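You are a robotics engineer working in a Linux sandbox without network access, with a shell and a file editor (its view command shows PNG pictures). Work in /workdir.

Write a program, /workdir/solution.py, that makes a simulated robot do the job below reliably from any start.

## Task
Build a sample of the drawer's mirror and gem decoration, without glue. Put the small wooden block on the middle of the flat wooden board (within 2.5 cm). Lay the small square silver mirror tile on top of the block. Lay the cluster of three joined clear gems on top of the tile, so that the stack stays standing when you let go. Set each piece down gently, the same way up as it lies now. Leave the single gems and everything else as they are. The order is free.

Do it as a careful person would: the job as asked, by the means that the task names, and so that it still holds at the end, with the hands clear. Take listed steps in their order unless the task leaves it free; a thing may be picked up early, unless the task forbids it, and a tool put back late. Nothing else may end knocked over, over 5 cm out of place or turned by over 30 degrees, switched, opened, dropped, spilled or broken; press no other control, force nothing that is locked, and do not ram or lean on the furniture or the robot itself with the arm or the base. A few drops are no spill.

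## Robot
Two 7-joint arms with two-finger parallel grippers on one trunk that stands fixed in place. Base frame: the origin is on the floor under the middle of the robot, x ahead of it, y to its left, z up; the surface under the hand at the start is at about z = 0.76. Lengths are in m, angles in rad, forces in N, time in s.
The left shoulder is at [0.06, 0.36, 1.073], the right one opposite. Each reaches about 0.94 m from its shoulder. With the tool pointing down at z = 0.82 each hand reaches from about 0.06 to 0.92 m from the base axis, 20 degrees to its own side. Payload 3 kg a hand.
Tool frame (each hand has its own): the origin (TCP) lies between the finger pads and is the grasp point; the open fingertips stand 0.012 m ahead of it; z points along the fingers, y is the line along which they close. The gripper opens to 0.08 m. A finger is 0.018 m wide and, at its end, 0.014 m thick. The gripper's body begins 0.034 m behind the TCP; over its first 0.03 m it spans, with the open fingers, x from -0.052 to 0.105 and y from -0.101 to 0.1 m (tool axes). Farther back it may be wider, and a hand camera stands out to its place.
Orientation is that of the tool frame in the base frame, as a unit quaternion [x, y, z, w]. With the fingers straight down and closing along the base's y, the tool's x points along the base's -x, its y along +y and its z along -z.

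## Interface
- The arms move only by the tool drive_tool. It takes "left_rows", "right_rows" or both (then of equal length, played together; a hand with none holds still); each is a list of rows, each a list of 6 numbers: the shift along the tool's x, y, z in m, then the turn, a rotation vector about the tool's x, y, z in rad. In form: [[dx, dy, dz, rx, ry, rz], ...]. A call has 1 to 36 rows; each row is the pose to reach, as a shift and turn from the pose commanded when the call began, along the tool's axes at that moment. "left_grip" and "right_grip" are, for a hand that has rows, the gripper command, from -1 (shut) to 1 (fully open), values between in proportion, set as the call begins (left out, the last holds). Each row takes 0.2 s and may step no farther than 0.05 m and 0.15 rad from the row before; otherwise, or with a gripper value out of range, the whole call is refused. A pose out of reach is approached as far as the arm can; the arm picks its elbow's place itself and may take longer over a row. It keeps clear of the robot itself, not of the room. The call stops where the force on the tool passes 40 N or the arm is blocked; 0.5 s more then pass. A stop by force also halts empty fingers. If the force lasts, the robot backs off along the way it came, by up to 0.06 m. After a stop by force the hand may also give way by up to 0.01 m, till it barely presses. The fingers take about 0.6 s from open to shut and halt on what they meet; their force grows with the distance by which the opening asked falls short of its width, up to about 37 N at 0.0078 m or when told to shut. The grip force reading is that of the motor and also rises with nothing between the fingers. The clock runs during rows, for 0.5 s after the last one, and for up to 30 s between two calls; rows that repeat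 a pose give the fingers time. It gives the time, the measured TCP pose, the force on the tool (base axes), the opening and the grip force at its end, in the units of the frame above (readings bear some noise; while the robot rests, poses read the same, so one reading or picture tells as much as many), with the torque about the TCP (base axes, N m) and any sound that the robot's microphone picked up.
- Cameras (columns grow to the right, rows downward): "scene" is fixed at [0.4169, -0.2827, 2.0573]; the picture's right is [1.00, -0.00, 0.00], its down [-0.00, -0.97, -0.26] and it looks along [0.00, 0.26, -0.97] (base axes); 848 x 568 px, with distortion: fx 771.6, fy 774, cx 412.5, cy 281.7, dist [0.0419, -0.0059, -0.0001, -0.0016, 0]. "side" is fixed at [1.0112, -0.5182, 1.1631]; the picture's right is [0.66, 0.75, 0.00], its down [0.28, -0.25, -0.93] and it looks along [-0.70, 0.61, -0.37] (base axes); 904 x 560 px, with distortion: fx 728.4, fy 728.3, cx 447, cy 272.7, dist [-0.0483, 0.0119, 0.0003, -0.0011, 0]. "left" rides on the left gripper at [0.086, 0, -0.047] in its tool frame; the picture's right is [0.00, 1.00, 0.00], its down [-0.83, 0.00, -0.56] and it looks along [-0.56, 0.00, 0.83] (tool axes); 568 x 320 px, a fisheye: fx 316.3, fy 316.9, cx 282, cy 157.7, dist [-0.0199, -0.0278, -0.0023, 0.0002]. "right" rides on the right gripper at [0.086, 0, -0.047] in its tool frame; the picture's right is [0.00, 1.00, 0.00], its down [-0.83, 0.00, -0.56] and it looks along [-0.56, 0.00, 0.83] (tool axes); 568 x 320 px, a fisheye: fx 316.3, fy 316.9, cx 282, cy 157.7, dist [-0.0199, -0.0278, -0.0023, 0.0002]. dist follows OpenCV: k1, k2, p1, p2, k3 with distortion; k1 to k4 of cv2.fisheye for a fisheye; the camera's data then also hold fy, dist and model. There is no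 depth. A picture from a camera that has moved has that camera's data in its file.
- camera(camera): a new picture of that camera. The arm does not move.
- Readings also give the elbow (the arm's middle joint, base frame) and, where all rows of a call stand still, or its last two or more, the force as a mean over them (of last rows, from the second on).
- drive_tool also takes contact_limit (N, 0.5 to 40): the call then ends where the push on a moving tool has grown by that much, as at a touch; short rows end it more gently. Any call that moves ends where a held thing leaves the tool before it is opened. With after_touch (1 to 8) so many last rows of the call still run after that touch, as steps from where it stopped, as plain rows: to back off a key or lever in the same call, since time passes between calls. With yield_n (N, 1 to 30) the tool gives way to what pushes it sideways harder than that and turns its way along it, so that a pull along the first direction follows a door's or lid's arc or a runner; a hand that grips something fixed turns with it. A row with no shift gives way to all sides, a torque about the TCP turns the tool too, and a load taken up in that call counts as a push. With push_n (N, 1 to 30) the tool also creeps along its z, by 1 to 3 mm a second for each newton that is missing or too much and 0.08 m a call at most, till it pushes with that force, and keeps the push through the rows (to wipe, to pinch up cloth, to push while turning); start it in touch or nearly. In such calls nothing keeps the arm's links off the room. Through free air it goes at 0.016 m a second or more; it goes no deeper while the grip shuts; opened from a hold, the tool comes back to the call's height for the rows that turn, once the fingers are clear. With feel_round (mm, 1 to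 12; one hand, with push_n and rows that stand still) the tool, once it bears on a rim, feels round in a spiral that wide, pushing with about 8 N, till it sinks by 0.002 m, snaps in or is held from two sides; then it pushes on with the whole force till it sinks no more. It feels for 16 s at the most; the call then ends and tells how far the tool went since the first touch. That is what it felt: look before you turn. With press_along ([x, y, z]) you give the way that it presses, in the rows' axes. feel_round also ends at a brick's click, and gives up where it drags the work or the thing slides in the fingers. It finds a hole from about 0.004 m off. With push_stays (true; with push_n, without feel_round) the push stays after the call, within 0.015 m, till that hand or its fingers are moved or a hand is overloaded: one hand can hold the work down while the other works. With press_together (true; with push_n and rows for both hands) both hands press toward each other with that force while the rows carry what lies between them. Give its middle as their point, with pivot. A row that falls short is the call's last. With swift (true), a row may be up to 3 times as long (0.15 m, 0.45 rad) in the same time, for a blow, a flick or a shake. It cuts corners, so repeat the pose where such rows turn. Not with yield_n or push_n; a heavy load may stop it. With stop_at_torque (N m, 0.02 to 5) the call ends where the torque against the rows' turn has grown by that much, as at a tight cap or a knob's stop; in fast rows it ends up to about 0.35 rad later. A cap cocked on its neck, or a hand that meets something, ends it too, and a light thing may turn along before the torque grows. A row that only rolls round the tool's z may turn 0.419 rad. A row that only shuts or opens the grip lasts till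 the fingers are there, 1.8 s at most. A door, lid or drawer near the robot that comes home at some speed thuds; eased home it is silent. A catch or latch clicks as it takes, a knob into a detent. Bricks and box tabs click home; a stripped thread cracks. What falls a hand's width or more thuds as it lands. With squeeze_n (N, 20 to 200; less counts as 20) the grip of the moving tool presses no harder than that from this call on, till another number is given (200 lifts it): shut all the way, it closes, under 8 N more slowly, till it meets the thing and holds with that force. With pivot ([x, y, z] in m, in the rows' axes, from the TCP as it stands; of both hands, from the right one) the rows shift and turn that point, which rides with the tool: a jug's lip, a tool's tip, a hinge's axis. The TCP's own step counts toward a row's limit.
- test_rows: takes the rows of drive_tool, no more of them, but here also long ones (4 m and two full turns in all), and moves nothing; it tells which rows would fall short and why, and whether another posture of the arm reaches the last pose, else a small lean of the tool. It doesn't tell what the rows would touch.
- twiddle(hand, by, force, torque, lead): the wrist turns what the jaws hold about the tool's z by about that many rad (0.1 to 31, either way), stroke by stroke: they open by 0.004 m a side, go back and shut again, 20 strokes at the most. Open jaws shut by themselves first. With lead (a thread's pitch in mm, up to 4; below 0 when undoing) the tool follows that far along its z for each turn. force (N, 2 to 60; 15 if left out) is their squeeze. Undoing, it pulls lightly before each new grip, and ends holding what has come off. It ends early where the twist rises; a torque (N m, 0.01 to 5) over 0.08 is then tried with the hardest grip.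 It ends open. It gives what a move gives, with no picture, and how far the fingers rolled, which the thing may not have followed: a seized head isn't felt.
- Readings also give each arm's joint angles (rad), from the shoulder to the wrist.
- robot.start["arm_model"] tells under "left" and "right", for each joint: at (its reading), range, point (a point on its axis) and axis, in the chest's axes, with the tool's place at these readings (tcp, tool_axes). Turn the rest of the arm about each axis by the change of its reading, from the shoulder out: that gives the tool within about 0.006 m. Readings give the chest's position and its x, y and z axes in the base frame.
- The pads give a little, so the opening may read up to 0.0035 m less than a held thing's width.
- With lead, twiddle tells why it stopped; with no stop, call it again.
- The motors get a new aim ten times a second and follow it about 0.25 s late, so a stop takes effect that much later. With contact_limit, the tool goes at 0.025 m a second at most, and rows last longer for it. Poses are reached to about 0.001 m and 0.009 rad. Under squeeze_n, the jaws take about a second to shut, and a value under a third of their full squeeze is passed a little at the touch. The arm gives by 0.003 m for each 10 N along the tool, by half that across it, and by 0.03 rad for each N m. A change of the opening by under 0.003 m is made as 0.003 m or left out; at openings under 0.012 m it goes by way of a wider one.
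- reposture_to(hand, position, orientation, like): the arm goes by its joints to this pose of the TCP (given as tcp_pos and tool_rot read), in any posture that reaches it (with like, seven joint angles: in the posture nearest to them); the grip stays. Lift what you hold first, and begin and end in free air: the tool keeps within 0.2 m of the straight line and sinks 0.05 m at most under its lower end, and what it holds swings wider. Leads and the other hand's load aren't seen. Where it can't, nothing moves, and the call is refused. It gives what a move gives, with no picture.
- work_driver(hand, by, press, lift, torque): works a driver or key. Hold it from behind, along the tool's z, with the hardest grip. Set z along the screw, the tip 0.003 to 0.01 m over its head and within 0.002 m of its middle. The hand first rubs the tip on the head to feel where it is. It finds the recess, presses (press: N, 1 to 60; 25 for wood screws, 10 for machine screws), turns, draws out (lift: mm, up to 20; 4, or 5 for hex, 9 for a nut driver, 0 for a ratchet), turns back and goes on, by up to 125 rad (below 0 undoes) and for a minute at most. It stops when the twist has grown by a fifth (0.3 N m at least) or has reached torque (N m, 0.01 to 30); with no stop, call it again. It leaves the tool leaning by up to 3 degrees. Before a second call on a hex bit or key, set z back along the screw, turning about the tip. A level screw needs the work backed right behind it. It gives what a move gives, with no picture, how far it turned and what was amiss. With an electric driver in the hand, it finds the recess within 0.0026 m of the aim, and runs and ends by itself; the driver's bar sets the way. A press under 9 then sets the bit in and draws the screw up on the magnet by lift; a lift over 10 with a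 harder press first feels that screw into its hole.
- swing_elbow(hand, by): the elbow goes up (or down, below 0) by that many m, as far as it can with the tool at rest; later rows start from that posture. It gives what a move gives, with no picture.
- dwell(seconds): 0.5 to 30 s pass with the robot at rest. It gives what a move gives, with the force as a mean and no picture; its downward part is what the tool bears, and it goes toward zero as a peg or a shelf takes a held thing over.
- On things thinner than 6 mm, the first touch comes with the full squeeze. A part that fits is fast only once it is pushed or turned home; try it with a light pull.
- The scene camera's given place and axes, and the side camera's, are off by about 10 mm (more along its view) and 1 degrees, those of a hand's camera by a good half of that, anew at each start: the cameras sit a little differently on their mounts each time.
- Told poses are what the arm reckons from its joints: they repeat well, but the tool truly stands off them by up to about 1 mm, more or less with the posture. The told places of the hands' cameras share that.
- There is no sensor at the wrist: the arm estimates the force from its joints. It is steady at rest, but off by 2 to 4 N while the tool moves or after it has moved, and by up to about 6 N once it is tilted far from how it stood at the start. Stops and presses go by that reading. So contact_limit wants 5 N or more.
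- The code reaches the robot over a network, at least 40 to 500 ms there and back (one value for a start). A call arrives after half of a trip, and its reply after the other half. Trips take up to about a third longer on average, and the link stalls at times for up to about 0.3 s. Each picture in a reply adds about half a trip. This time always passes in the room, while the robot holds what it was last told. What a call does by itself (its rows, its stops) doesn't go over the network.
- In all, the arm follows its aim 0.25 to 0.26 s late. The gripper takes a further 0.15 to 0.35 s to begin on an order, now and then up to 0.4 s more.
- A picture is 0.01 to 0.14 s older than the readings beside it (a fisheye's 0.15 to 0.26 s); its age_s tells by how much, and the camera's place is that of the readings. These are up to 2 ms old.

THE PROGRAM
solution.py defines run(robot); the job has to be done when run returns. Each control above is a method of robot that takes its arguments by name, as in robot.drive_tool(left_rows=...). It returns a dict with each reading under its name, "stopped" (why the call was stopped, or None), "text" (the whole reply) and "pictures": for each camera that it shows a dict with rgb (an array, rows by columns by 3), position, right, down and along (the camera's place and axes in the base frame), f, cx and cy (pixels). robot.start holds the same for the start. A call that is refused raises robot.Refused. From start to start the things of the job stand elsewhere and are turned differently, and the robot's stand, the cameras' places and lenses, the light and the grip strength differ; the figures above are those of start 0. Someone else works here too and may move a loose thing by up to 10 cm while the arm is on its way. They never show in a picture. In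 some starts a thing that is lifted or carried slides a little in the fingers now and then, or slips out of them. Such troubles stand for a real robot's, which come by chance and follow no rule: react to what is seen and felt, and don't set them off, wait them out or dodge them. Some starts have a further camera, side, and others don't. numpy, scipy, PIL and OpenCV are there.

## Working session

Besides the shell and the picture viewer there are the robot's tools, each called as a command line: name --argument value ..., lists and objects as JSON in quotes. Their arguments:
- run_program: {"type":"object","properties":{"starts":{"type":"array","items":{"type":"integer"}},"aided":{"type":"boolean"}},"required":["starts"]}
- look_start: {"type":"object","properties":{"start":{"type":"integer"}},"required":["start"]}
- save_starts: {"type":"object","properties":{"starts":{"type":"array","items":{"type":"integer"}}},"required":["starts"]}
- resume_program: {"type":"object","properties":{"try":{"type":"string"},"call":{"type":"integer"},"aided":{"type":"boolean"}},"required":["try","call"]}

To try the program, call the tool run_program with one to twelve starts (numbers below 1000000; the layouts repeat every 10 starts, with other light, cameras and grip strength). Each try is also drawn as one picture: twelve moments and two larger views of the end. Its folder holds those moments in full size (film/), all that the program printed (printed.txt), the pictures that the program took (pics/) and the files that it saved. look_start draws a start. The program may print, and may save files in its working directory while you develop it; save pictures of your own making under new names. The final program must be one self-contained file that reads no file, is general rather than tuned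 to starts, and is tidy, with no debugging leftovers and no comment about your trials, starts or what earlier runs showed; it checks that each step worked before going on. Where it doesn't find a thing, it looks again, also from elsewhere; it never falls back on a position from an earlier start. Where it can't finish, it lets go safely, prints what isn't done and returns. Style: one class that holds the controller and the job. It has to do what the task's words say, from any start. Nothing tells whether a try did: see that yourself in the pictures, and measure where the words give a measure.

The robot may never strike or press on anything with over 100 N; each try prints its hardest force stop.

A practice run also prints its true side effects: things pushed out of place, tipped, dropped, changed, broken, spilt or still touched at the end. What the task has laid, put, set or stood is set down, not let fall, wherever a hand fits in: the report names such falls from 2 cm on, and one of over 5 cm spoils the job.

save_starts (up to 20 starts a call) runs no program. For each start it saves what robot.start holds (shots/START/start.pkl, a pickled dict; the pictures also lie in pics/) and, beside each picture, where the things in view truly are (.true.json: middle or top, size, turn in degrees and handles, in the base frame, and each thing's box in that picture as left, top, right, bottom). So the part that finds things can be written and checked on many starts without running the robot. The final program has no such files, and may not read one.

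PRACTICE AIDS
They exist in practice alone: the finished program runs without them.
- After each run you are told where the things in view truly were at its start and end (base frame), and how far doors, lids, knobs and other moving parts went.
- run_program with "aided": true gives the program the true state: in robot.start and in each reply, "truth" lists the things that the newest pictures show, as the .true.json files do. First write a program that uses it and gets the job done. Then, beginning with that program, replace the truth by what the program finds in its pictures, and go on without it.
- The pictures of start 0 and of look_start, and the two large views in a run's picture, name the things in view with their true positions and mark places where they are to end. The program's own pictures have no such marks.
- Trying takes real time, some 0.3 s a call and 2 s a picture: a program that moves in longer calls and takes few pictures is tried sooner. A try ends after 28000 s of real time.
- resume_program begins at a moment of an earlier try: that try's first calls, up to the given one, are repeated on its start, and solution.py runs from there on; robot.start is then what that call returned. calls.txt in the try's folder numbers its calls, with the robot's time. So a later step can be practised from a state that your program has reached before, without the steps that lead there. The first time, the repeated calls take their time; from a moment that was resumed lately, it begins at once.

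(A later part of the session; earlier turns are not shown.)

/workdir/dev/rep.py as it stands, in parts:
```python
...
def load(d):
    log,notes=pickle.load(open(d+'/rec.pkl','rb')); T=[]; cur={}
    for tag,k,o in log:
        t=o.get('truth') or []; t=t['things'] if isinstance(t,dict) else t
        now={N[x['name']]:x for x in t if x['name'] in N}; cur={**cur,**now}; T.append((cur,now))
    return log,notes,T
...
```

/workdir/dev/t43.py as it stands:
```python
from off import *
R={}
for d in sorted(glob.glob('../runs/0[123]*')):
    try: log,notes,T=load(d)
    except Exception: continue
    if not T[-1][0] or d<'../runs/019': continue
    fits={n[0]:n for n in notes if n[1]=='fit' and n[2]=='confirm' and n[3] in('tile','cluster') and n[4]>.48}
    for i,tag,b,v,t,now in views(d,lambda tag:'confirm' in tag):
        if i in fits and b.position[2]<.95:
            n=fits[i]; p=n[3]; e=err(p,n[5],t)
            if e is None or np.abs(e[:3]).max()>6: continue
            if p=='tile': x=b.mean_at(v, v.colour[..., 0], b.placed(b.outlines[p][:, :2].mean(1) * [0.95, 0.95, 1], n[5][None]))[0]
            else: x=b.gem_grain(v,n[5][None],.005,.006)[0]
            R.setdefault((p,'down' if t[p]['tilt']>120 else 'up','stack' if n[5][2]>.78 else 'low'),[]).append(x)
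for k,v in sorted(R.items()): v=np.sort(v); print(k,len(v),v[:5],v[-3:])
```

```bash
cd /workdir/dev; python rep.py ../runs/033_start76 -a -t 552 572 | cut -c1-250; python - <<'E'
import pickle
log,n=pickle.load(open('../runs/033_start76/rec.pkl','rb'))
for i in range(555,570):
    if log[i][2].get('stopped'): print(i,log[i][2]['stopped'])
E
python rep.py ../runs/033_start76 -a -t 369 373 | cut -c1-250;  python rep.py ../runs/033_start77 -a -t 589 593 | cut -c1-250
```

```text
552 pick/feel_down l t926.7 [0.6992, 0.0743, 0.7814] w0.0469 g0.0 F-0.4 STOP the force on the tool changed by |cluster ([0.699, 0.075, 0.772], 20.0, 180)
553 pick/close_on/set_opening l t928.1 [0.699, 0.0743, 0.7814] w0.036 g19.0 F0.0 |cluster ([0.699, 0.074, 0.772], 19.0, 180)
554 pick/close_on/set_opening l t929.3 [0.6991, 0.0742, 0.7815] w0.036 g18.3 F0.1
555 turn_over/move_piece/move l t932.0 [0.6993, 0.0754, 0.9695] w0.036 g18.3 F-0.1 |cluster ([0.699, 0.075, 0.96], 19.0, 180)
556 turn_over/move_piece/move l t935.0 [0.4806, 0.0022, 0.97] w0.0357 g16.8 F0.0 |cluster ([0.485, 0.002, 0.961], -5.0, 179)
557 turn_over/point_across/move l t938.6 [0.4802, 0.0122, 0.9703] w0.0357 g17.0 F-0.8 |cluster ([0.484, 0.003, 0.97], -1.0, 90)
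558 turn_over/travel/fly/move r t942.2 [0.4792, -0.1994, 0.9699] w0.0794 g0.1 F0.5
559 turn_over/point_across/move r t945.9 [0.4806, -0.0429, 0.9736] w0.0794 g0.1 F2.1
560 turn_over/set_opening r t948.1 [0.4806, -0.043, 0.9736] w0.0546 g0.1 F2.0
561 turn_over/point_across/move r t951.5 [0.4801, -0.004, 0.9729] w0.0546 g0.1 F3.7
562 turn_over/close_on/set_opening r t953.4 [0.482, -0.0042, 0.9727] w0.0388 g18.2 F2.1 |cluster ([0.483, 0.002, 0.97], -1.0, 90)
563 turn_over/close_on/set_opening r t954.6 [0.4821, -0.0042, 0.9728] w0.0388 g17.9 F2.1
564 turn_over/set_opening l t955.9 [0.4798, 0.0119, 0.9704] w0.0476 g0.0 F-0.6 |cluster ([0.481, 0.003, 0.97], -1.0, 91)
565 turn_over/point_across/move l t958.1 [0.4788, 0.2127, 0.9699] w0.0476 g0.0 F-0.8
566 turn_over/park/travel/fly/move l t961.6 [0.4798, 0.2125, 0.9692] w0.0476 g0.1 F0.3
567 turn_over/park/travel/fly/move l t965.1 [0.3018, 0.5494, 1.2717] w0.0476 g0.1 F-0.5 |cluster ([0.481, 0.003, 0.971], -1.0, 91)
568 turn_over/park/open_fully/set_opening l t966.3 [0.3019, 0.5495, 1.2717] w0.0798 g0.0 F-0.6
569 turn_over/move r t967.4 [0.4802, -0.0045, 0.9732] w0.0339 g0.1 F2.8 STOP the held thing left the tool; th |cluster ([0.224, -0.042, 0.357], -172.0, 86)
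570 take_stock/find_board/travel/fly/move r t971.2 [0.6316, 0.0523, 0.9706] w0.0339 g0.0 F1.6 |cluster ([0.168, -0.087, 0.049], -65.0, 180)
571 take_stock/find_board/open_fully/set_opening r t972.6 [0.6318, 0.0523, 0.9705] w0.0801 g0.1 F1.4
569 stopped in row 3 (right hand): the held thing left the tool; the commanded pose is now the measured one
369 pick/close_on/set_opening r t622.9 [0.6953, 0.0322, 0.7805] w0.0234 g18.4 F1.8 |block ([0.661, 0.049, 0.781], -89.0, 0) |board ([0.661, 0.051, 0.764], 14.0, 0) |tile ([0.695, 0.033, 0.77], 149.0, 180)
370 pick/close_on/set_opening r t624.2 [0.6953, 0.0324, 0.7807] w0.0234 g18.6 F1.8
371 turn_over/move_piece/move r t626.8 [0.696, 0.0331, 0.9699] w0.0234 g18.8 F0.5 |tile ([0.695, 0.034, 0.959], 149.0, 180)
372 turn_over/move_piece/move r t628.9 [0.563, 0.0123, 0.9691] w0.0217 g0.0 F0.5 STOP the held thing left the tool; th |tile ([0.572, 0.022, 0.77], 156.0, 180)
373 take_stock/find_board/travel/fly/move r t630.3 [0.6292, 0.0515, 0.9698] w0.0217 g0.0 F1.6
589 pick/close_on/set_opening r t951.7 [0.6099, -0.1496, 0.7725] w0.0363 g18.8 F0.7 |cluster ([0.604, -0.152, 0.763], 101.0, 179)
590 pick/close_on/set_opening r t952.9 [0.6098, -0.1496, 0.7724] w0.0363 g19.0 F0.8
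591 turn_over/move_piece/move r t954.0 [0.6104, -0.1503, 0.8441] w0.0333 g0.1 F1.2 STOP the held thing left the tool; th |cluster ([0.604, -0.152, 0.763], 103.0, 180)
592 take_stock/find_board/travel/fly/move r t955.4 [0.61, -0.1507, 0.9701] w0.0333 g0.0 F-0.4
593 take_stock/find_board/travel/fly/move r t956.9 [0.5536, -0.0567, 0.9699] w0.0333 g0.1 F1.0
```

```bash
cd /workdir/dev; sed -i "s/and n\[4\]>.48}/and n[4]>.48 and len(n[5])==6}/" t43.py; python t43.py; python ev.py ../runs/033_start79 | cut -c1-200 | head -36
```

```text
('cluster', 'down', 'low') 22 [0.03 0.03 0.04 0.04 0.04] [0.22 0.23 0.23]
('cluster', 'up', 'low') 48 [0.61 0.69 0.7  0.7  0.7 ] [0.86 0.89 0.89]
('cluster', 'up', 'stack') 50 [0.65 0.67 0.7  0.7  0.71] [0.86 0.86 0.87]
('tile', 'down', 'low') 20 [-1.47 -1.4  -1.4  -1.4  -1.34] [-1.19 -1.19 -1.17]
('tile', 'down', 'stack') 16 [-1.35 -1.33 -1.31 -1.3  -1.3 ] [-1.2  -1.18 -1.18]
('tile', 'up', 'low') 61 [-0.57 -0.54 -0.48 -0.47 -0.47] [-0.32 -0.31 -0.23]
('tile', 'up', 'stack') 230 [-0.45 -0.44 -0.43 -0.43 -0.43] [-0.  0.  0.]
23 find[11] b0.48(far) b0.72(-1 1 0) b0.44(0 1 0) b0.63(0 0 0) b0.73(-0 -0 0) 
47 pick b0.85(0 0 0) 
55 lay/move_piece/move   |bl 565 54 790 y-89
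57 lay/set_opening   |bl 565 66 776 y-89 t49
59 let_go   |bl 565 72 771 y-89 t90
65 find b0.79(-1 0 1) b0.80(-2 2 1) b0.81(-1 -1 1) b0.75(-2 0 1) 
74 gauge   |bl 620 129 771 y-160 t90
85 find b0.76(-1 0 1) b0.86(-1 1 1) b0.79(-1 0 1) b0.75(-1 1 1) 
94 gauge   |bl 620 130 771 y14 t90
102 stand_up   |bl 517 -7 781 y-76
117 find b0.57(-1 -0 0) b0.64(-1 -0 0) b0.70(-1 -0 0) b0.68(-1 0 0) 
145 pick b0.68(1 1 0) 
153 carry b0.00(0 -0 -0)  |bl 570 -59 791 y-90
156 set_down   |bl 570 -59 781 y-90
159 see_on_stack b0.63(-0 1 0) b0.69(-1 1 0) 
164 find t0.60(0 -0 0) t0.68(-1 0 0) t0.43(0 -0 0) t0.63(-0 0 0) 
174 pick t0.68(-0 0 0) 
183 carry b0.62(-0 1 0)  |ti 605 -66 770 y-93 t180
193 take_stock[7] t0.87(-13 -9 24) t0.81(-11 11 24) t0.56(-11 3 24) b0.80(-1 1 0) b0.72(-1 1 0) 
214 see_on_stack[6] b0.73(-1 1 0) t0.58(far) t0.87(-12 -9 24) t0.82(-11 11 24) t0.59(-11 2 24) 
231 find t0.87(2 0 0) t1.00(-1 1 0) t1.00(-1 0 0) t0.90(-0 1 0) 
241 pick t0.59(0 -1 0) 
250 turn_over   |ti 516 -9 770 y180
293 find t0.92(1 -2 0) t0.92(0 -2 0) t0.88(0 -2 0) t0.84(1 -2 0) 
303 pick t0.73(1 -2 0)  |ti 514 -12 770 y179
311 carry b0.47(1 -2 0)  |ti 618 -35 780 y-180
316 set_aside   |ti 561 12 770 y-180
326 take_stock b0.76(1 -2 0) b0.64(0 -1 0) 
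336 see_on_stack b0.75(1 -1 0) b0.63(0 -1 0) 
342 find t0.91(0 -1 0) t0.90(0 -1 0) t0.86(-0 -2 0) t0.79(0 -2 0) 
352 pick t0.77(1 -1 0) 
360 carry b0.33(1 -4 0) t0.00(1 -0 -0)  |ti 568 -59 801 y180
368 set_down   |ti 568 -59 794 y-180
373 see_on_stack t0.70(1 -2 0) t0.86(0 -1 0) 
379 find c0.68(-1 1 0) c0.72(-1 1 0) c0.67(-1 1 0) c0.66(-1 1 0) 
390 pick c0.59(1 0 0) 
```

```bash
cd /workdir; cp dev/main.py solution.py; cp dev/main.py dev/v6.py; python -m py_compile solution.py && rm -rf __pycache__; grep -n "truth\|pickle\|open(" solution.py; tail -5 solution.py
```

```text
            print(f"Not done: the {', '.join(PIECES[self.built:])} could not be put in place.")


def run(robot):
    SampleBuilder(robot).run()
```

run_program --starts '[110,111,112,113,114,115,116,117,118,119]'

```text
start 110: the program ran to its end; ended at 293 s after 151 calls; force stops 0; side effects: none; picture: runs/034_start110/film.png
truly, at the start (base frame, m): wooden block middle [0.64, 0.292, 0.772], turned 8.0 degrees; trial board middle [0.522, 0.038, 0.764], turned -137.0 degrees; mirror tile middle [0.518, -0.268, 0.761], turned 168.0 degrees; gem cluster middle [0.452, 0.213, 0.763], turned 113.0 degrees; black gem middle [0.732, 0.405, 0.767], turned 67.0 degrees; clear gem middle [0.736, 0.288, 0.767], turned 154.0 degrees; clear gem middle [0.728, 0.263, 0.767], turned -137.0 degrees; orange gem middle [0.73, 0.442, 0.767], turned 91.0 degrees; white dish middle [0.755, 0.275, 0.773], turned -90.0 degrees; blue dish middle [0.755, 0.425, 0.773], turned -90.0 degrees; black gem middle [0.752, 0.431, 0.767], turned -136.0 degrees; orange gem middle [0.759, 0.409, 0.767], turned -83.0 degrees; clear gem middle [0.757, 0.271, 0.767], turned -133.0 degrees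; clear gem middle [0.749, 0.247, 0.767], turned -8.0 degrees; clear gem middle [0.764, 0.293, 0.767], turned -67.0 degrees; blue gem middle [0.763, 0.452, 0.767], turned -90.0 degrees
truly, at the end (base frame, m): wooden block middle [0.521, 0.038, 0.781], turned 1.0 degrees; trial board middle [0.522, 0.038, 0.764], turned -137.0 degrees; mirror tile middle [0.52, 0.039, 0.794], turned -180.0 degrees; gem cluster middle [0.522, 0.04, 0.798], turned 123.0 degrees
truly, parts that move: glue gun switch slides from 0 (shut) to 10 (open) mm: 0 at the start, 0 to 0 on the way, 0 at the end; glue gun trigger slides from 0 (shut) to 14 (open) mm: -0 at the start, -0 to -0 on the way, -0 at the end
Done: block, tile and cluster stand stacked on the middle of the board.

start 111: the program ran to its end; ended at 217 s after 131 calls; force stops 0; side effects: none; picture: runs/034_start111/film.png
truly, at the start (base frame, m): wooden block middle [0.539, 0.427, 0.772], turned 133.0 degrees; trial board middle [0.605, 0.137, 0.764], turned -6.0 degrees; mirror tile middle [0.493, -0.065, 0.761], turned -163.0 degrees; gem cluster middle [0.608, 0.257, 0.763], turned -7.0 degrees; orange gem middle [0.73, 0.492, 0.767], turned 91.0 degrees; black gem middle [0.732, 0.455, 0.767], turned 67.0 degrees; black gem middle [0.752, 0.481, 0.767], turned -136.0 degrees; blue dish middle [0.755, 0.475, 0.773], turned -90.0 degrees; orange gem middle [0.759, 0.459, 0.767], turned -83.0 degrees; blue gem middle [0.763, 0.502, 0.767], turned -90.0 degrees; black gem middle [0.779, 0.473, 0.767], turned 165.0 degrees; green dish middle [0.755, 0.625, 0.773], turned -90.0 degrees; clear gem middle [0.736, 0.338, 0.767], turned 155.0 degrees; clear gem middle [0.728, 0.313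, 0.767], turned -137.0 degrees; clear gem middle [0.764, 0.343, 0.767], turned -67.0 degrees; white dish middle [0.755, 0.325, 0.773], turned -90.0 degrees
truly, at the end (base frame, m): wooden block middle [0.605, 0.137, 0.781], turned -180.0 degrees; trial board middle [0.605, 0.137, 0.764], turned -6.0 degrees; mirror tile middle [0.604, 0.136, 0.794], turned -180.0 degrees; gem cluster middle [0.605, 0.134, 0.798], turned 0.0 degrees
truly, parts that move: glue gun switch slides from 0 (shut) to 10 (open) mm: 0 at the start, 0 to 0 on the way, 0 at the end
Done: block, tile and cluster stand stacked on the middle of the board.

start 112: the program ran to its end; ended at 286 s after 149 calls; force stops 0; side effects: none; picture: runs/034_start112/film.png
truly, at the start (base frame, m): wooden block middle [0.584, 0.368, 0.772], turned -97.0 degrees; trial board middle [0.673, 0.028, 0.764], turned 162.0 degrees; mirror tile middle [0.657, -0.335, 0.761], turned 90.0 degrees; gem cluster middle [0.748, 0.151, 0.763], turned 76.0 degrees; clear gem middle [0.878, 0.313, 0.767], turned -137.0 degrees; clear gem middle [0.886, 0.338, 0.767], turned 154.0 degrees; clear gem middle [0.899, 0.297, 0.767], turned -8.0 degrees; white dish middle [0.905, 0.325, 0.773], turned -90.0 degrees; clear gem middle [0.907, 0.321, 0.767], turned -133.0 degrees
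truly, at the end (base frame, m): wooden block middle [0.673, 0.028, 0.781], turned -90.0 degrees; trial board middle [0.673, 0.028, 0.764], turned 162.0 degrees; mirror tile middle [0.672, 0.03, 0.794], turned 90.0 degrees; gem cluster middle [0.675, 0.028, 0.798], turned 60.0 degrees
truly, parts that move: glue gun trigger slides from 0 (shut) to 14 (open) mm: -0 at the start, -0 to -0 on the way, -0 at the end; glue gun switch slides from 0 (shut) to 10 (open) mm: 0 at the start, 0 to 0 on the way, 0 at the end
Done: block, tile and cluster stand stacked on the middle of the board.

start 113: the program ran to its end; ended at 255 s after 167 calls; force stops 0; side effects: none; picture: runs/034_start113/film.png
truly, at the start (base frame, m): wooden block middle [0.636, 0.14, 0.772], turned -166.0 degrees; trial board middle [0.493, -0.04, 0.764], turned -73.0 degrees; mirror tile middle [0.44, -0.484, 0.761], turned -79.0 degrees; gem cluster middle [0.586, 0.114, 0.763], turned 166.0 degrees; clear gem middle [0.728, 0.213, 0.767], turned -137.0 degrees; clear gem middle [0.736, 0.238, 0.767], turned 155.0 degrees; clear gem middle [0.749, 0.197, 0.767], turned -8.0 degrees; white dish middle [0.755, 0.225, 0.773], turned -90.0 degrees; clear gem middle [0.757, 0.221, 0.767], turned -133.0 degrees; clear gem middle [0.764, 0.243, 0.767], turned -67.0 degrees; clear gem middle [0.785, 0.227, 0.767], turned -128.0 degrees; black gem middle [0.732, 0.355, 0.767], turned 67.0 degrees; orange gem middle [0.759, 0.359, 0.767], turned -83.0 degrees; orange gem middle [0.73, 0.392, 0.767], turned 91.0 degrees; blue dish middle [0.755, 0.375, 0.773], turned -90.0 degrees; black gem middle [0.752, 0.381, 0.767], turned -136.0 degrees
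truly, at the end (base frame, m): wooden block middle [0.493, -0.041, 0.781], turned 180.0 degrees; trial board middle [0.493, -0.04, 0.764], turned -73.0 degrees; mirror tile middle [0.494, -0.04, 0.794], turned -91.0 degrees; gem cluster middle [0.491, -0.036, 0.798], turned 180.0 degrees
truly, parts that move: glue gun switch slides from 0 (shut) to 10 (open) mm: 0 at the start, 0 to 0 on the way, 0 at the end; glue gun trigger slides from 0 (shut) to 14 (open) mm: -0 at the start, -0 to -0 on the way, -0 at the end
Trying again: the block is no longer where it was.
Done: block, tile and cluster stand stacked on the middle of the board.

start 114: the program ran to its end; ended at 261 s after 150 calls; force stops 0; side effects: none; picture: runs/034_start114/film.png
truly, at the start (base frame, m): wooden block middle [0.661, 0.171, 0.772], turned -172.0 degrees; trial board middle [0.616, -0.062, 0.764], turned -51.0 degrees; mirror tile middle [0.701, -0.425, 0.761], turned -85.0 degrees; gem cluster middle [0.684, 0.273, 0.763], turned 104.0 degrees; clear gem middle [0.778, 0.263, 0.767], turned -137.0 degrees; clear gem middle [0.786, 0.288, 0.767], turned 154.0 degrees; white dish middle [0.805, 0.275, 0.773], turned -90.0 degrees; clear gem middle [0.799, 0.247, 0.767], turned -8.0 degrees; clear gem middle [0.807, 0.271, 0.767], turned -133.0 degrees; clear gem middle [0.814, 0.293, 0.767], turned -67.0 degrees; black gem middle [0.782, 0.405, 0.767], turned 67.0 degrees; clear gem middle [0.835, 0.277, 0.767], turned -128.0 degrees; orange gem middle [0.78, 0.442, 0.767], turned 91.0 degrees; orange gem middle [0.809, 0.409, 0.767], turned -83.0 degrees; blue dish middle [0.805, 0.425, 0.773], turned -90.0 degrees; black gem middle [0.802, 0.431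, 0.767], turned -136.0 degrees
truly, at the end (base frame, m): wooden block middle [0.616, -0.062, 0.781], turned 180.0 degrees; trial board middle [0.616, -0.062, 0.764], turned -51.0 degrees; mirror tile middle [0.616, -0.059, 0.794], turned -90.0 degrees; gem cluster middle [0.618, -0.058, 0.798], turned 119.0 degrees
truly, parts that move: glue gun switch slides from 0 (shut) to 10 (open) mm: 0 at the start, 0 to 0 on the way, 0 at the end; glue gun trigger slides from 0 (shut) to 14 (open) mm: -0 at the start, -0 to -0 on the way, -0 at the end
Done: block, tile and cluster stand stacked on the middle of the board.

start 115: the program ran to its end; ended at 237 s after 148 calls; force stops 0; side effects: none; picture: runs/034_start115/film.png
truly, at the start (base frame, m): wooden block middle [0.438, 0.034, 0.772], turned 166.0 degrees; trial board middle [0.528, -0.058, 0.764], turned -86.0 degrees; mirror tile middle [0.434, -0.253, 0.761], turned 41.0 degrees; gem cluster middle [0.475, 0.146, 0.763], turned 167.0 degrees; glue gun switch middle [0.805, -0.452, 0.887], slid to 0.0 (shut 0.0, open 0.01); glue stick middle [0.805, -0.502, 0.893], turned -90.0 degrees; hot glue gun middle [0.805, -0.478, 0.832], turned 90.0 degrees; glue gun trigger middle [0.805, -0.48, 0.808], slid to -0.0 (shut 0.0, open 0.014); silicone mat middle [0.805, -0.45, 0.761], turned -90.0 degrees; clear gem middle [0.728, 0.263, 0.767], turned -137.0 degrees; clear gem middle [0.736, 0.288, 0.767], turned 154.0 degrees; clear gem middle [0.749, 0.247, 0.767], turned -8.0 degrees; white dish middle [0.755, 0.275, 0.773], turned -90.0 degrees; clear gem middle [0.757, 0.271, 0.767], turned -133.0 degrees; clear gem middle [0.764, 0.293, 0.767], turned -67.0 degrees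; clear gem middle [0.785, 0.277, 0.767], turned -128.0 degrees
truly, at the end (base frame, m): wooden block middle [0.527, -0.058, 0.781], turned -180.0 degrees; trial board middle [0.528, -0.058, 0.764], turned -86.0 degrees; mirror tile middle [0.526, -0.057, 0.794], turned 0.0 degrees; gem cluster middle [0.527, -0.055, 0.798], turned -180.0 degrees
truly, parts that move: glue gun switch slides from 0 (shut) to 10 (open) mm: 0 at the start, 0 to 0 on the way, 0 at the end; glue gun trigger slides from 0 (shut) to 14 (open) mm: -0 at the start, -0 to -0 on the way, -0 at the end
Done: block, tile and cluster stand stacked on the middle of the board.

start 116: the program ran to its end; ended at 307 s after 153 calls; force stops 0; side effects: none; picture: runs/034_start116/film.png
truly, at the start (base frame, m): wooden block middle [0.562, 0.497, 0.772], turned -118.0 degrees; trial board middle [0.66, 0.05, 0.764], turned 14.0 degrees; mirror tile middle [0.496, -0.22, 0.761], turned 26.0 degrees; gem cluster middle [0.504, 0.289, 0.763], turned -173.0 degrees; clear gem middle [0.728, 0.313, 0.767], turned -137.0 degrees; clear gem middle [0.736, 0.338, 0.767], turned 155.0 degrees; black gem middle [0.732, 0.455, 0.767], turned 67.0 degrees; white dish middle [0.755, 0.325, 0.773], turned -90.0 degrees; clear gem middle [0.749, 0.297, 0.767], turned -8.0 degrees; clear gem middle [0.757, 0.321, 0.767], turned -133.0 degrees; clear gem middle [0.764, 0.343, 0.767], turned -67.0 degrees; orange gem middle [0.73, 0.492, 0.767], turned 91.0 degrees; trimmed drawer middle [1.007, 0.0, 0.841], turned -90.0 degrees; orange gem middle [0.759, 0.459, 0.767], turned -83.0 degrees; blue dish middle [0.755, 0.475, 0.773], turned -90.0 degrees; black gem middle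 [0.752, 0.481, 0.767], turned -136.0 degrees
truly, at the end (base frame, m): wooden block middle [0.659, 0.05, 0.781], turned -90.0 degrees; trial board middle [0.66, 0.05, 0.764], turned 13.0 degrees; mirror tile middle [0.658, 0.049, 0.794], turned 0.0 degrees; gem cluster middle [0.659, 0.052, 0.798], turned -179.0 degrees
truly, parts that move: glue gun switch slides from 0 (shut) to 10 (open) mm: 0 at the start, 0 to 0 on the way, 0 at the end; glue gun trigger slides from 0 (shut) to 14 (open) mm: -0 at the start, -0 to -0 on the way, -0 at the end
Done: block, tile and cluster stand stacked on the middle of the board.

start 117: the program ran to its end; ended at 317 s after 152 calls; force stops 0; side effects: none; picture: runs/034_start117/film.png
truly, at the start (base frame, m): wooden block middle [0.58, 0.473, 0.772], turned -15.0 degrees; trial board middle [0.579, -0.064, 0.764], turned -132.0 degrees; mirror tile middle [0.468, -0.327, 0.761], turned -69.0 degrees; gem cluster middle [0.49, 0.17, 0.763], turned -37.0 degrees; clear gem middle [0.728, 0.313, 0.767], turned -137.0 degrees; clear gem middle [0.736, 0.338, 0.767], turned 154.0 degrees; clear gem middle [0.749, 0.297, 0.767], turned -8.0 degrees; white dish middle [0.755, 0.325, 0.773], turned -90.0 degrees; clear gem middle [0.757, 0.321, 0.767], turned -133.0 degrees; black gem middle [0.732, 0.455, 0.767], turned 67.0 degrees; clear gem middle [0.764, 0.343, 0.767], turned -67.0 degrees; glue gun switch middle [0.805, -0.402, 0.887], slid to 0.0 (shut 0.0, open 0.01); orange gem middle [0.73, 0.492, 0.767], turned 91.0 degrees; clear gem middle [0.785, 0.327, 0.767], turned -128.0 degrees; orange gem middle [0.759, 0.459, 0.767], turned -83.0 degrees; blue dish middle [0.755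, 0.475, 0.773], turned -90.0 degrees
truly, at the end (base frame, m): wooden block middle [0.579, -0.064, 0.781], turned 0.0 degrees; trial board middle [0.579, -0.064, 0.764], turned -132.0 degrees; mirror tile middle [0.582, -0.062, 0.794], turned -90.0 degrees; gem cluster middle [0.578, -0.064, 0.798], turned -61.0 degrees
truly, parts that move: glue gun switch slides from 0 (shut) to 10 (open) mm: 0 at the start, 0 to 0 on the way, 0 at the end; glue gun trigger slides from 0 (shut) to 14 (open) mm: -0 at the start, -0 to -0 on the way, -0 at the end
Done: block, tile and cluster stand stacked on the middle of the board.

start 118: the program ran to its end; ended at 414 s after 218 calls; force stops 0; side effects: none; picture: runs/034_start118/film.png
truly, at the start (base frame, m): wooden block middle [0.319, 0.321, 0.772], turned -164.0 degrees; trial board middle [0.445, -0.16, 0.764], turned 129.0 degrees; mirror tile middle [0.378, -0.315, 0.761], turned 59.0 degrees; gem cluster middle [0.456, 0.262, 0.763], turned -35.0 degrees; clear gem middle [0.614, 0.243, 0.767], turned -67.0 degrees; white dish middle [0.605, 0.225, 0.773], turned -90.0 degrees; clear gem middle [0.635, 0.227, 0.767], turned -128.0 degrees; clear gem middle [0.586, 0.238, 0.767], turned 155.0 degrees; clear gem middle [0.607, 0.221, 0.767], turned -133.0 degrees; clear gem middle [0.578, 0.213, 0.767], turned -137.0 degrees; clear gem middle [0.599, 0.197, 0.767], turned -8.0 degrees; orange gem middle [0.609, 0.359, 0.767], turned -83.0 degrees; black gem middle [0.582, 0.355, 0.767], turned 67.0 degrees; blue dish middle [0.605, 0.375, 0.773], turned -90.0 degrees; black gem middle [0.629, 0.373, 0.767], turned 165.0 degrees; black gem middle [0.602, 0.381, 0.767],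 turned -136.0 degrees
truly, at the end (base frame, m): wooden block middle [0.444, -0.159, 0.781], turned 179.0 degrees; trial board middle [0.445, -0.16, 0.764], turned 129.0 degrees; mirror tile middle [0.444, -0.16, 0.794], turned 89.0 degrees; gem cluster middle [0.442, -0.161, 0.798], turned -60.0 degrees
truly, parts that move: glue gun switch slides from 0 (shut) to 10 (open) mm: 0 at the start, 0 to 0 on the way, 0 at the end; glue gun trigger slides from 0 (shut) to 14 (open) mm: -0 at the start, -0 to -0 on the way, -0 at the end
Trying again: the block is no longer where it was.
Trying again: the left hand does not reach [ 0.44 -0.16  0.8 ].
Done: block, tile and cluster stand stacked on the middle of the board.

start 119: the program ran to its end; ended at 272 s after 161 calls; force stops 0; side effects: none; picture: runs/034_start119/film.png
truly, at the start (base frame, m): wooden block middle [0.44, 0.295, 0.772], turned -107.0 degrees; trial board middle [0.571, -0.059, 0.764], turned 116.0 degrees; mirror tile middle [0.503, -0.212, 0.761], turned -133.0 degrees; gem cluster middle [0.591, 0.187, 0.763], turned 100.0 degrees; clear gem middle [0.728, 0.263, 0.767], turned -137.0 degrees; clear gem middle [0.736, 0.288, 0.767], turned 154.0 degrees; white dish middle [0.755, 0.275, 0.773], turned -90.0 degrees; clear gem middle [0.749, 0.247, 0.767], turned -8.0 degrees; clear gem middle [0.757, 0.271, 0.767], turned -133.0 degrees; clear gem middle [0.764, 0.293, 0.767], turned -67.0 degrees; black gem middle [0.732, 0.405, 0.767], turned 67.0 degrees; clear gem middle [0.785, 0.277, 0.767], turned -128.0 degrees; orange gem middle [0.759, 0.409, 0.767], turned -83.0 degrees; orange gem middle [0.73, 0.442, 0.767], turned 91.0 degrees; blue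 dish middle [0.755, 0.425, 0.773], turned -90.0 degrees; black gem middle [0.752, 0.431, 0.767], turned -136.0 degrees
truly, at the end (base frame, m): wooden block middle [0.57, -0.058, 0.781], turned -90.0 degrees; trial board middle [0.571, -0.059, 0.764], turned 116.0 degrees; mirror tile middle [0.571, -0.058, 0.794], turned -90.0 degrees; gem cluster middle [0.573, -0.057, 0.798], turned 119.0 degrees
truly, parts that move: glue gun switch slides from 0 (shut) to 10 (open) mm: 0 at the start, 0 to 0 on the way, 0 at the end; glue gun trigger slides from 0 (shut) to 14 (open) mm: -0 at the start, -0 to -0 on the way, -0 at the end
Done: block, tile and cluster stand stacked on the middle of the board.
```

```bash
cd /workdir/runs/034_start118; cat printed.txt; sed -n 1,3p calls.txt | cut -c1-300; wc -l calls.txt; sed -n 55,125p calls.txt | cut -c1-170
```

```text
Trying again: the block is no longer where it was.
Trying again: the left hand does not reach [ 0.44 -0.16  0.8 ].
Done: block, tile and cluster stand stacked on the middle of the board.
1 3.4 s drive_tool
2 7.0 s drive_tool
3 7.2 s camera
218 calls.txt
55 112.7 s drive_tool
56 114.3 s drive_tool
57 117.9 s drive_tool
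58 118.2 s camera
59 122.3 s drive_tool
60 125.7 s drive_tool
61 125.9 s camera
62 128.3 s drive_tool
63 128.6 s camera
64 130.4 s drive_tool
65 130.7 s camera
66 132.4 s drive_tool
67 136.2 s drive_tool
68 136.5 s camera
69 138.5 s drive_tool
70 143.3 s drive_tool
71 143.6 s camera
72 146.6 s drive_tool
73 147.8 s drive_tool
74 150.8 s drive_tool
75 152.2 s drive_tool
76 153.6 s drive_tool
77 154.5 s drive_tool
78 158.9 s drive_tool
79 159.2 s camera
80 161.3 s drive_tool
81 161.6 s camera
82 163.0 s drive_tool
83 164.0 s drive_tool
84 169.4 s drive_tool
85 171.2 s drive_tool
86 172.9 s drive_tool
87 174.9 s drive_tool
88 176.5 s drive_tool
89 179.5 s drive_tool
90 183.4 s reposture_to
91 186.7 s drive_tool
92 188.5 s drive_tool
93 188.8 s camera
94 190.7 s drive_tool
95 191.9 s drive_tool
96 192.2 s camera
97 194.7 s drive_tool
98 195.0 s camera
99 196.9 s drive_tool
100 197.2 s camera
101 198.8 s drive_tool
102 202.2 s drive_tool
103 202.5 s camera
104 206.6 s drive_tool
105 211.2 s drive_tool
106 213.8 s drive_tool
107 217.4 s drive_tool
108 219.4 s drive_tool
109 220.8 s drive_tool
110 222.5 s drive_tool
111 224.5 s drive_tool
112 228.3 s drive_tool
113 229.7 s drive_tool
114 230.9 s drive_tool
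115 234.7 s drive_tool
116 236.7 s drive_tool
117 238.1 s drive_tool
118 239.4 s drive_tool
119 241.5 s drive_tool
120 243.1 s drive_tool
121 243.4 s camera
122 245.1 s drive_tool
123 246.3 s drive_tool
124 249.8 s drive_tool
125 251.4 s drive_tool
```

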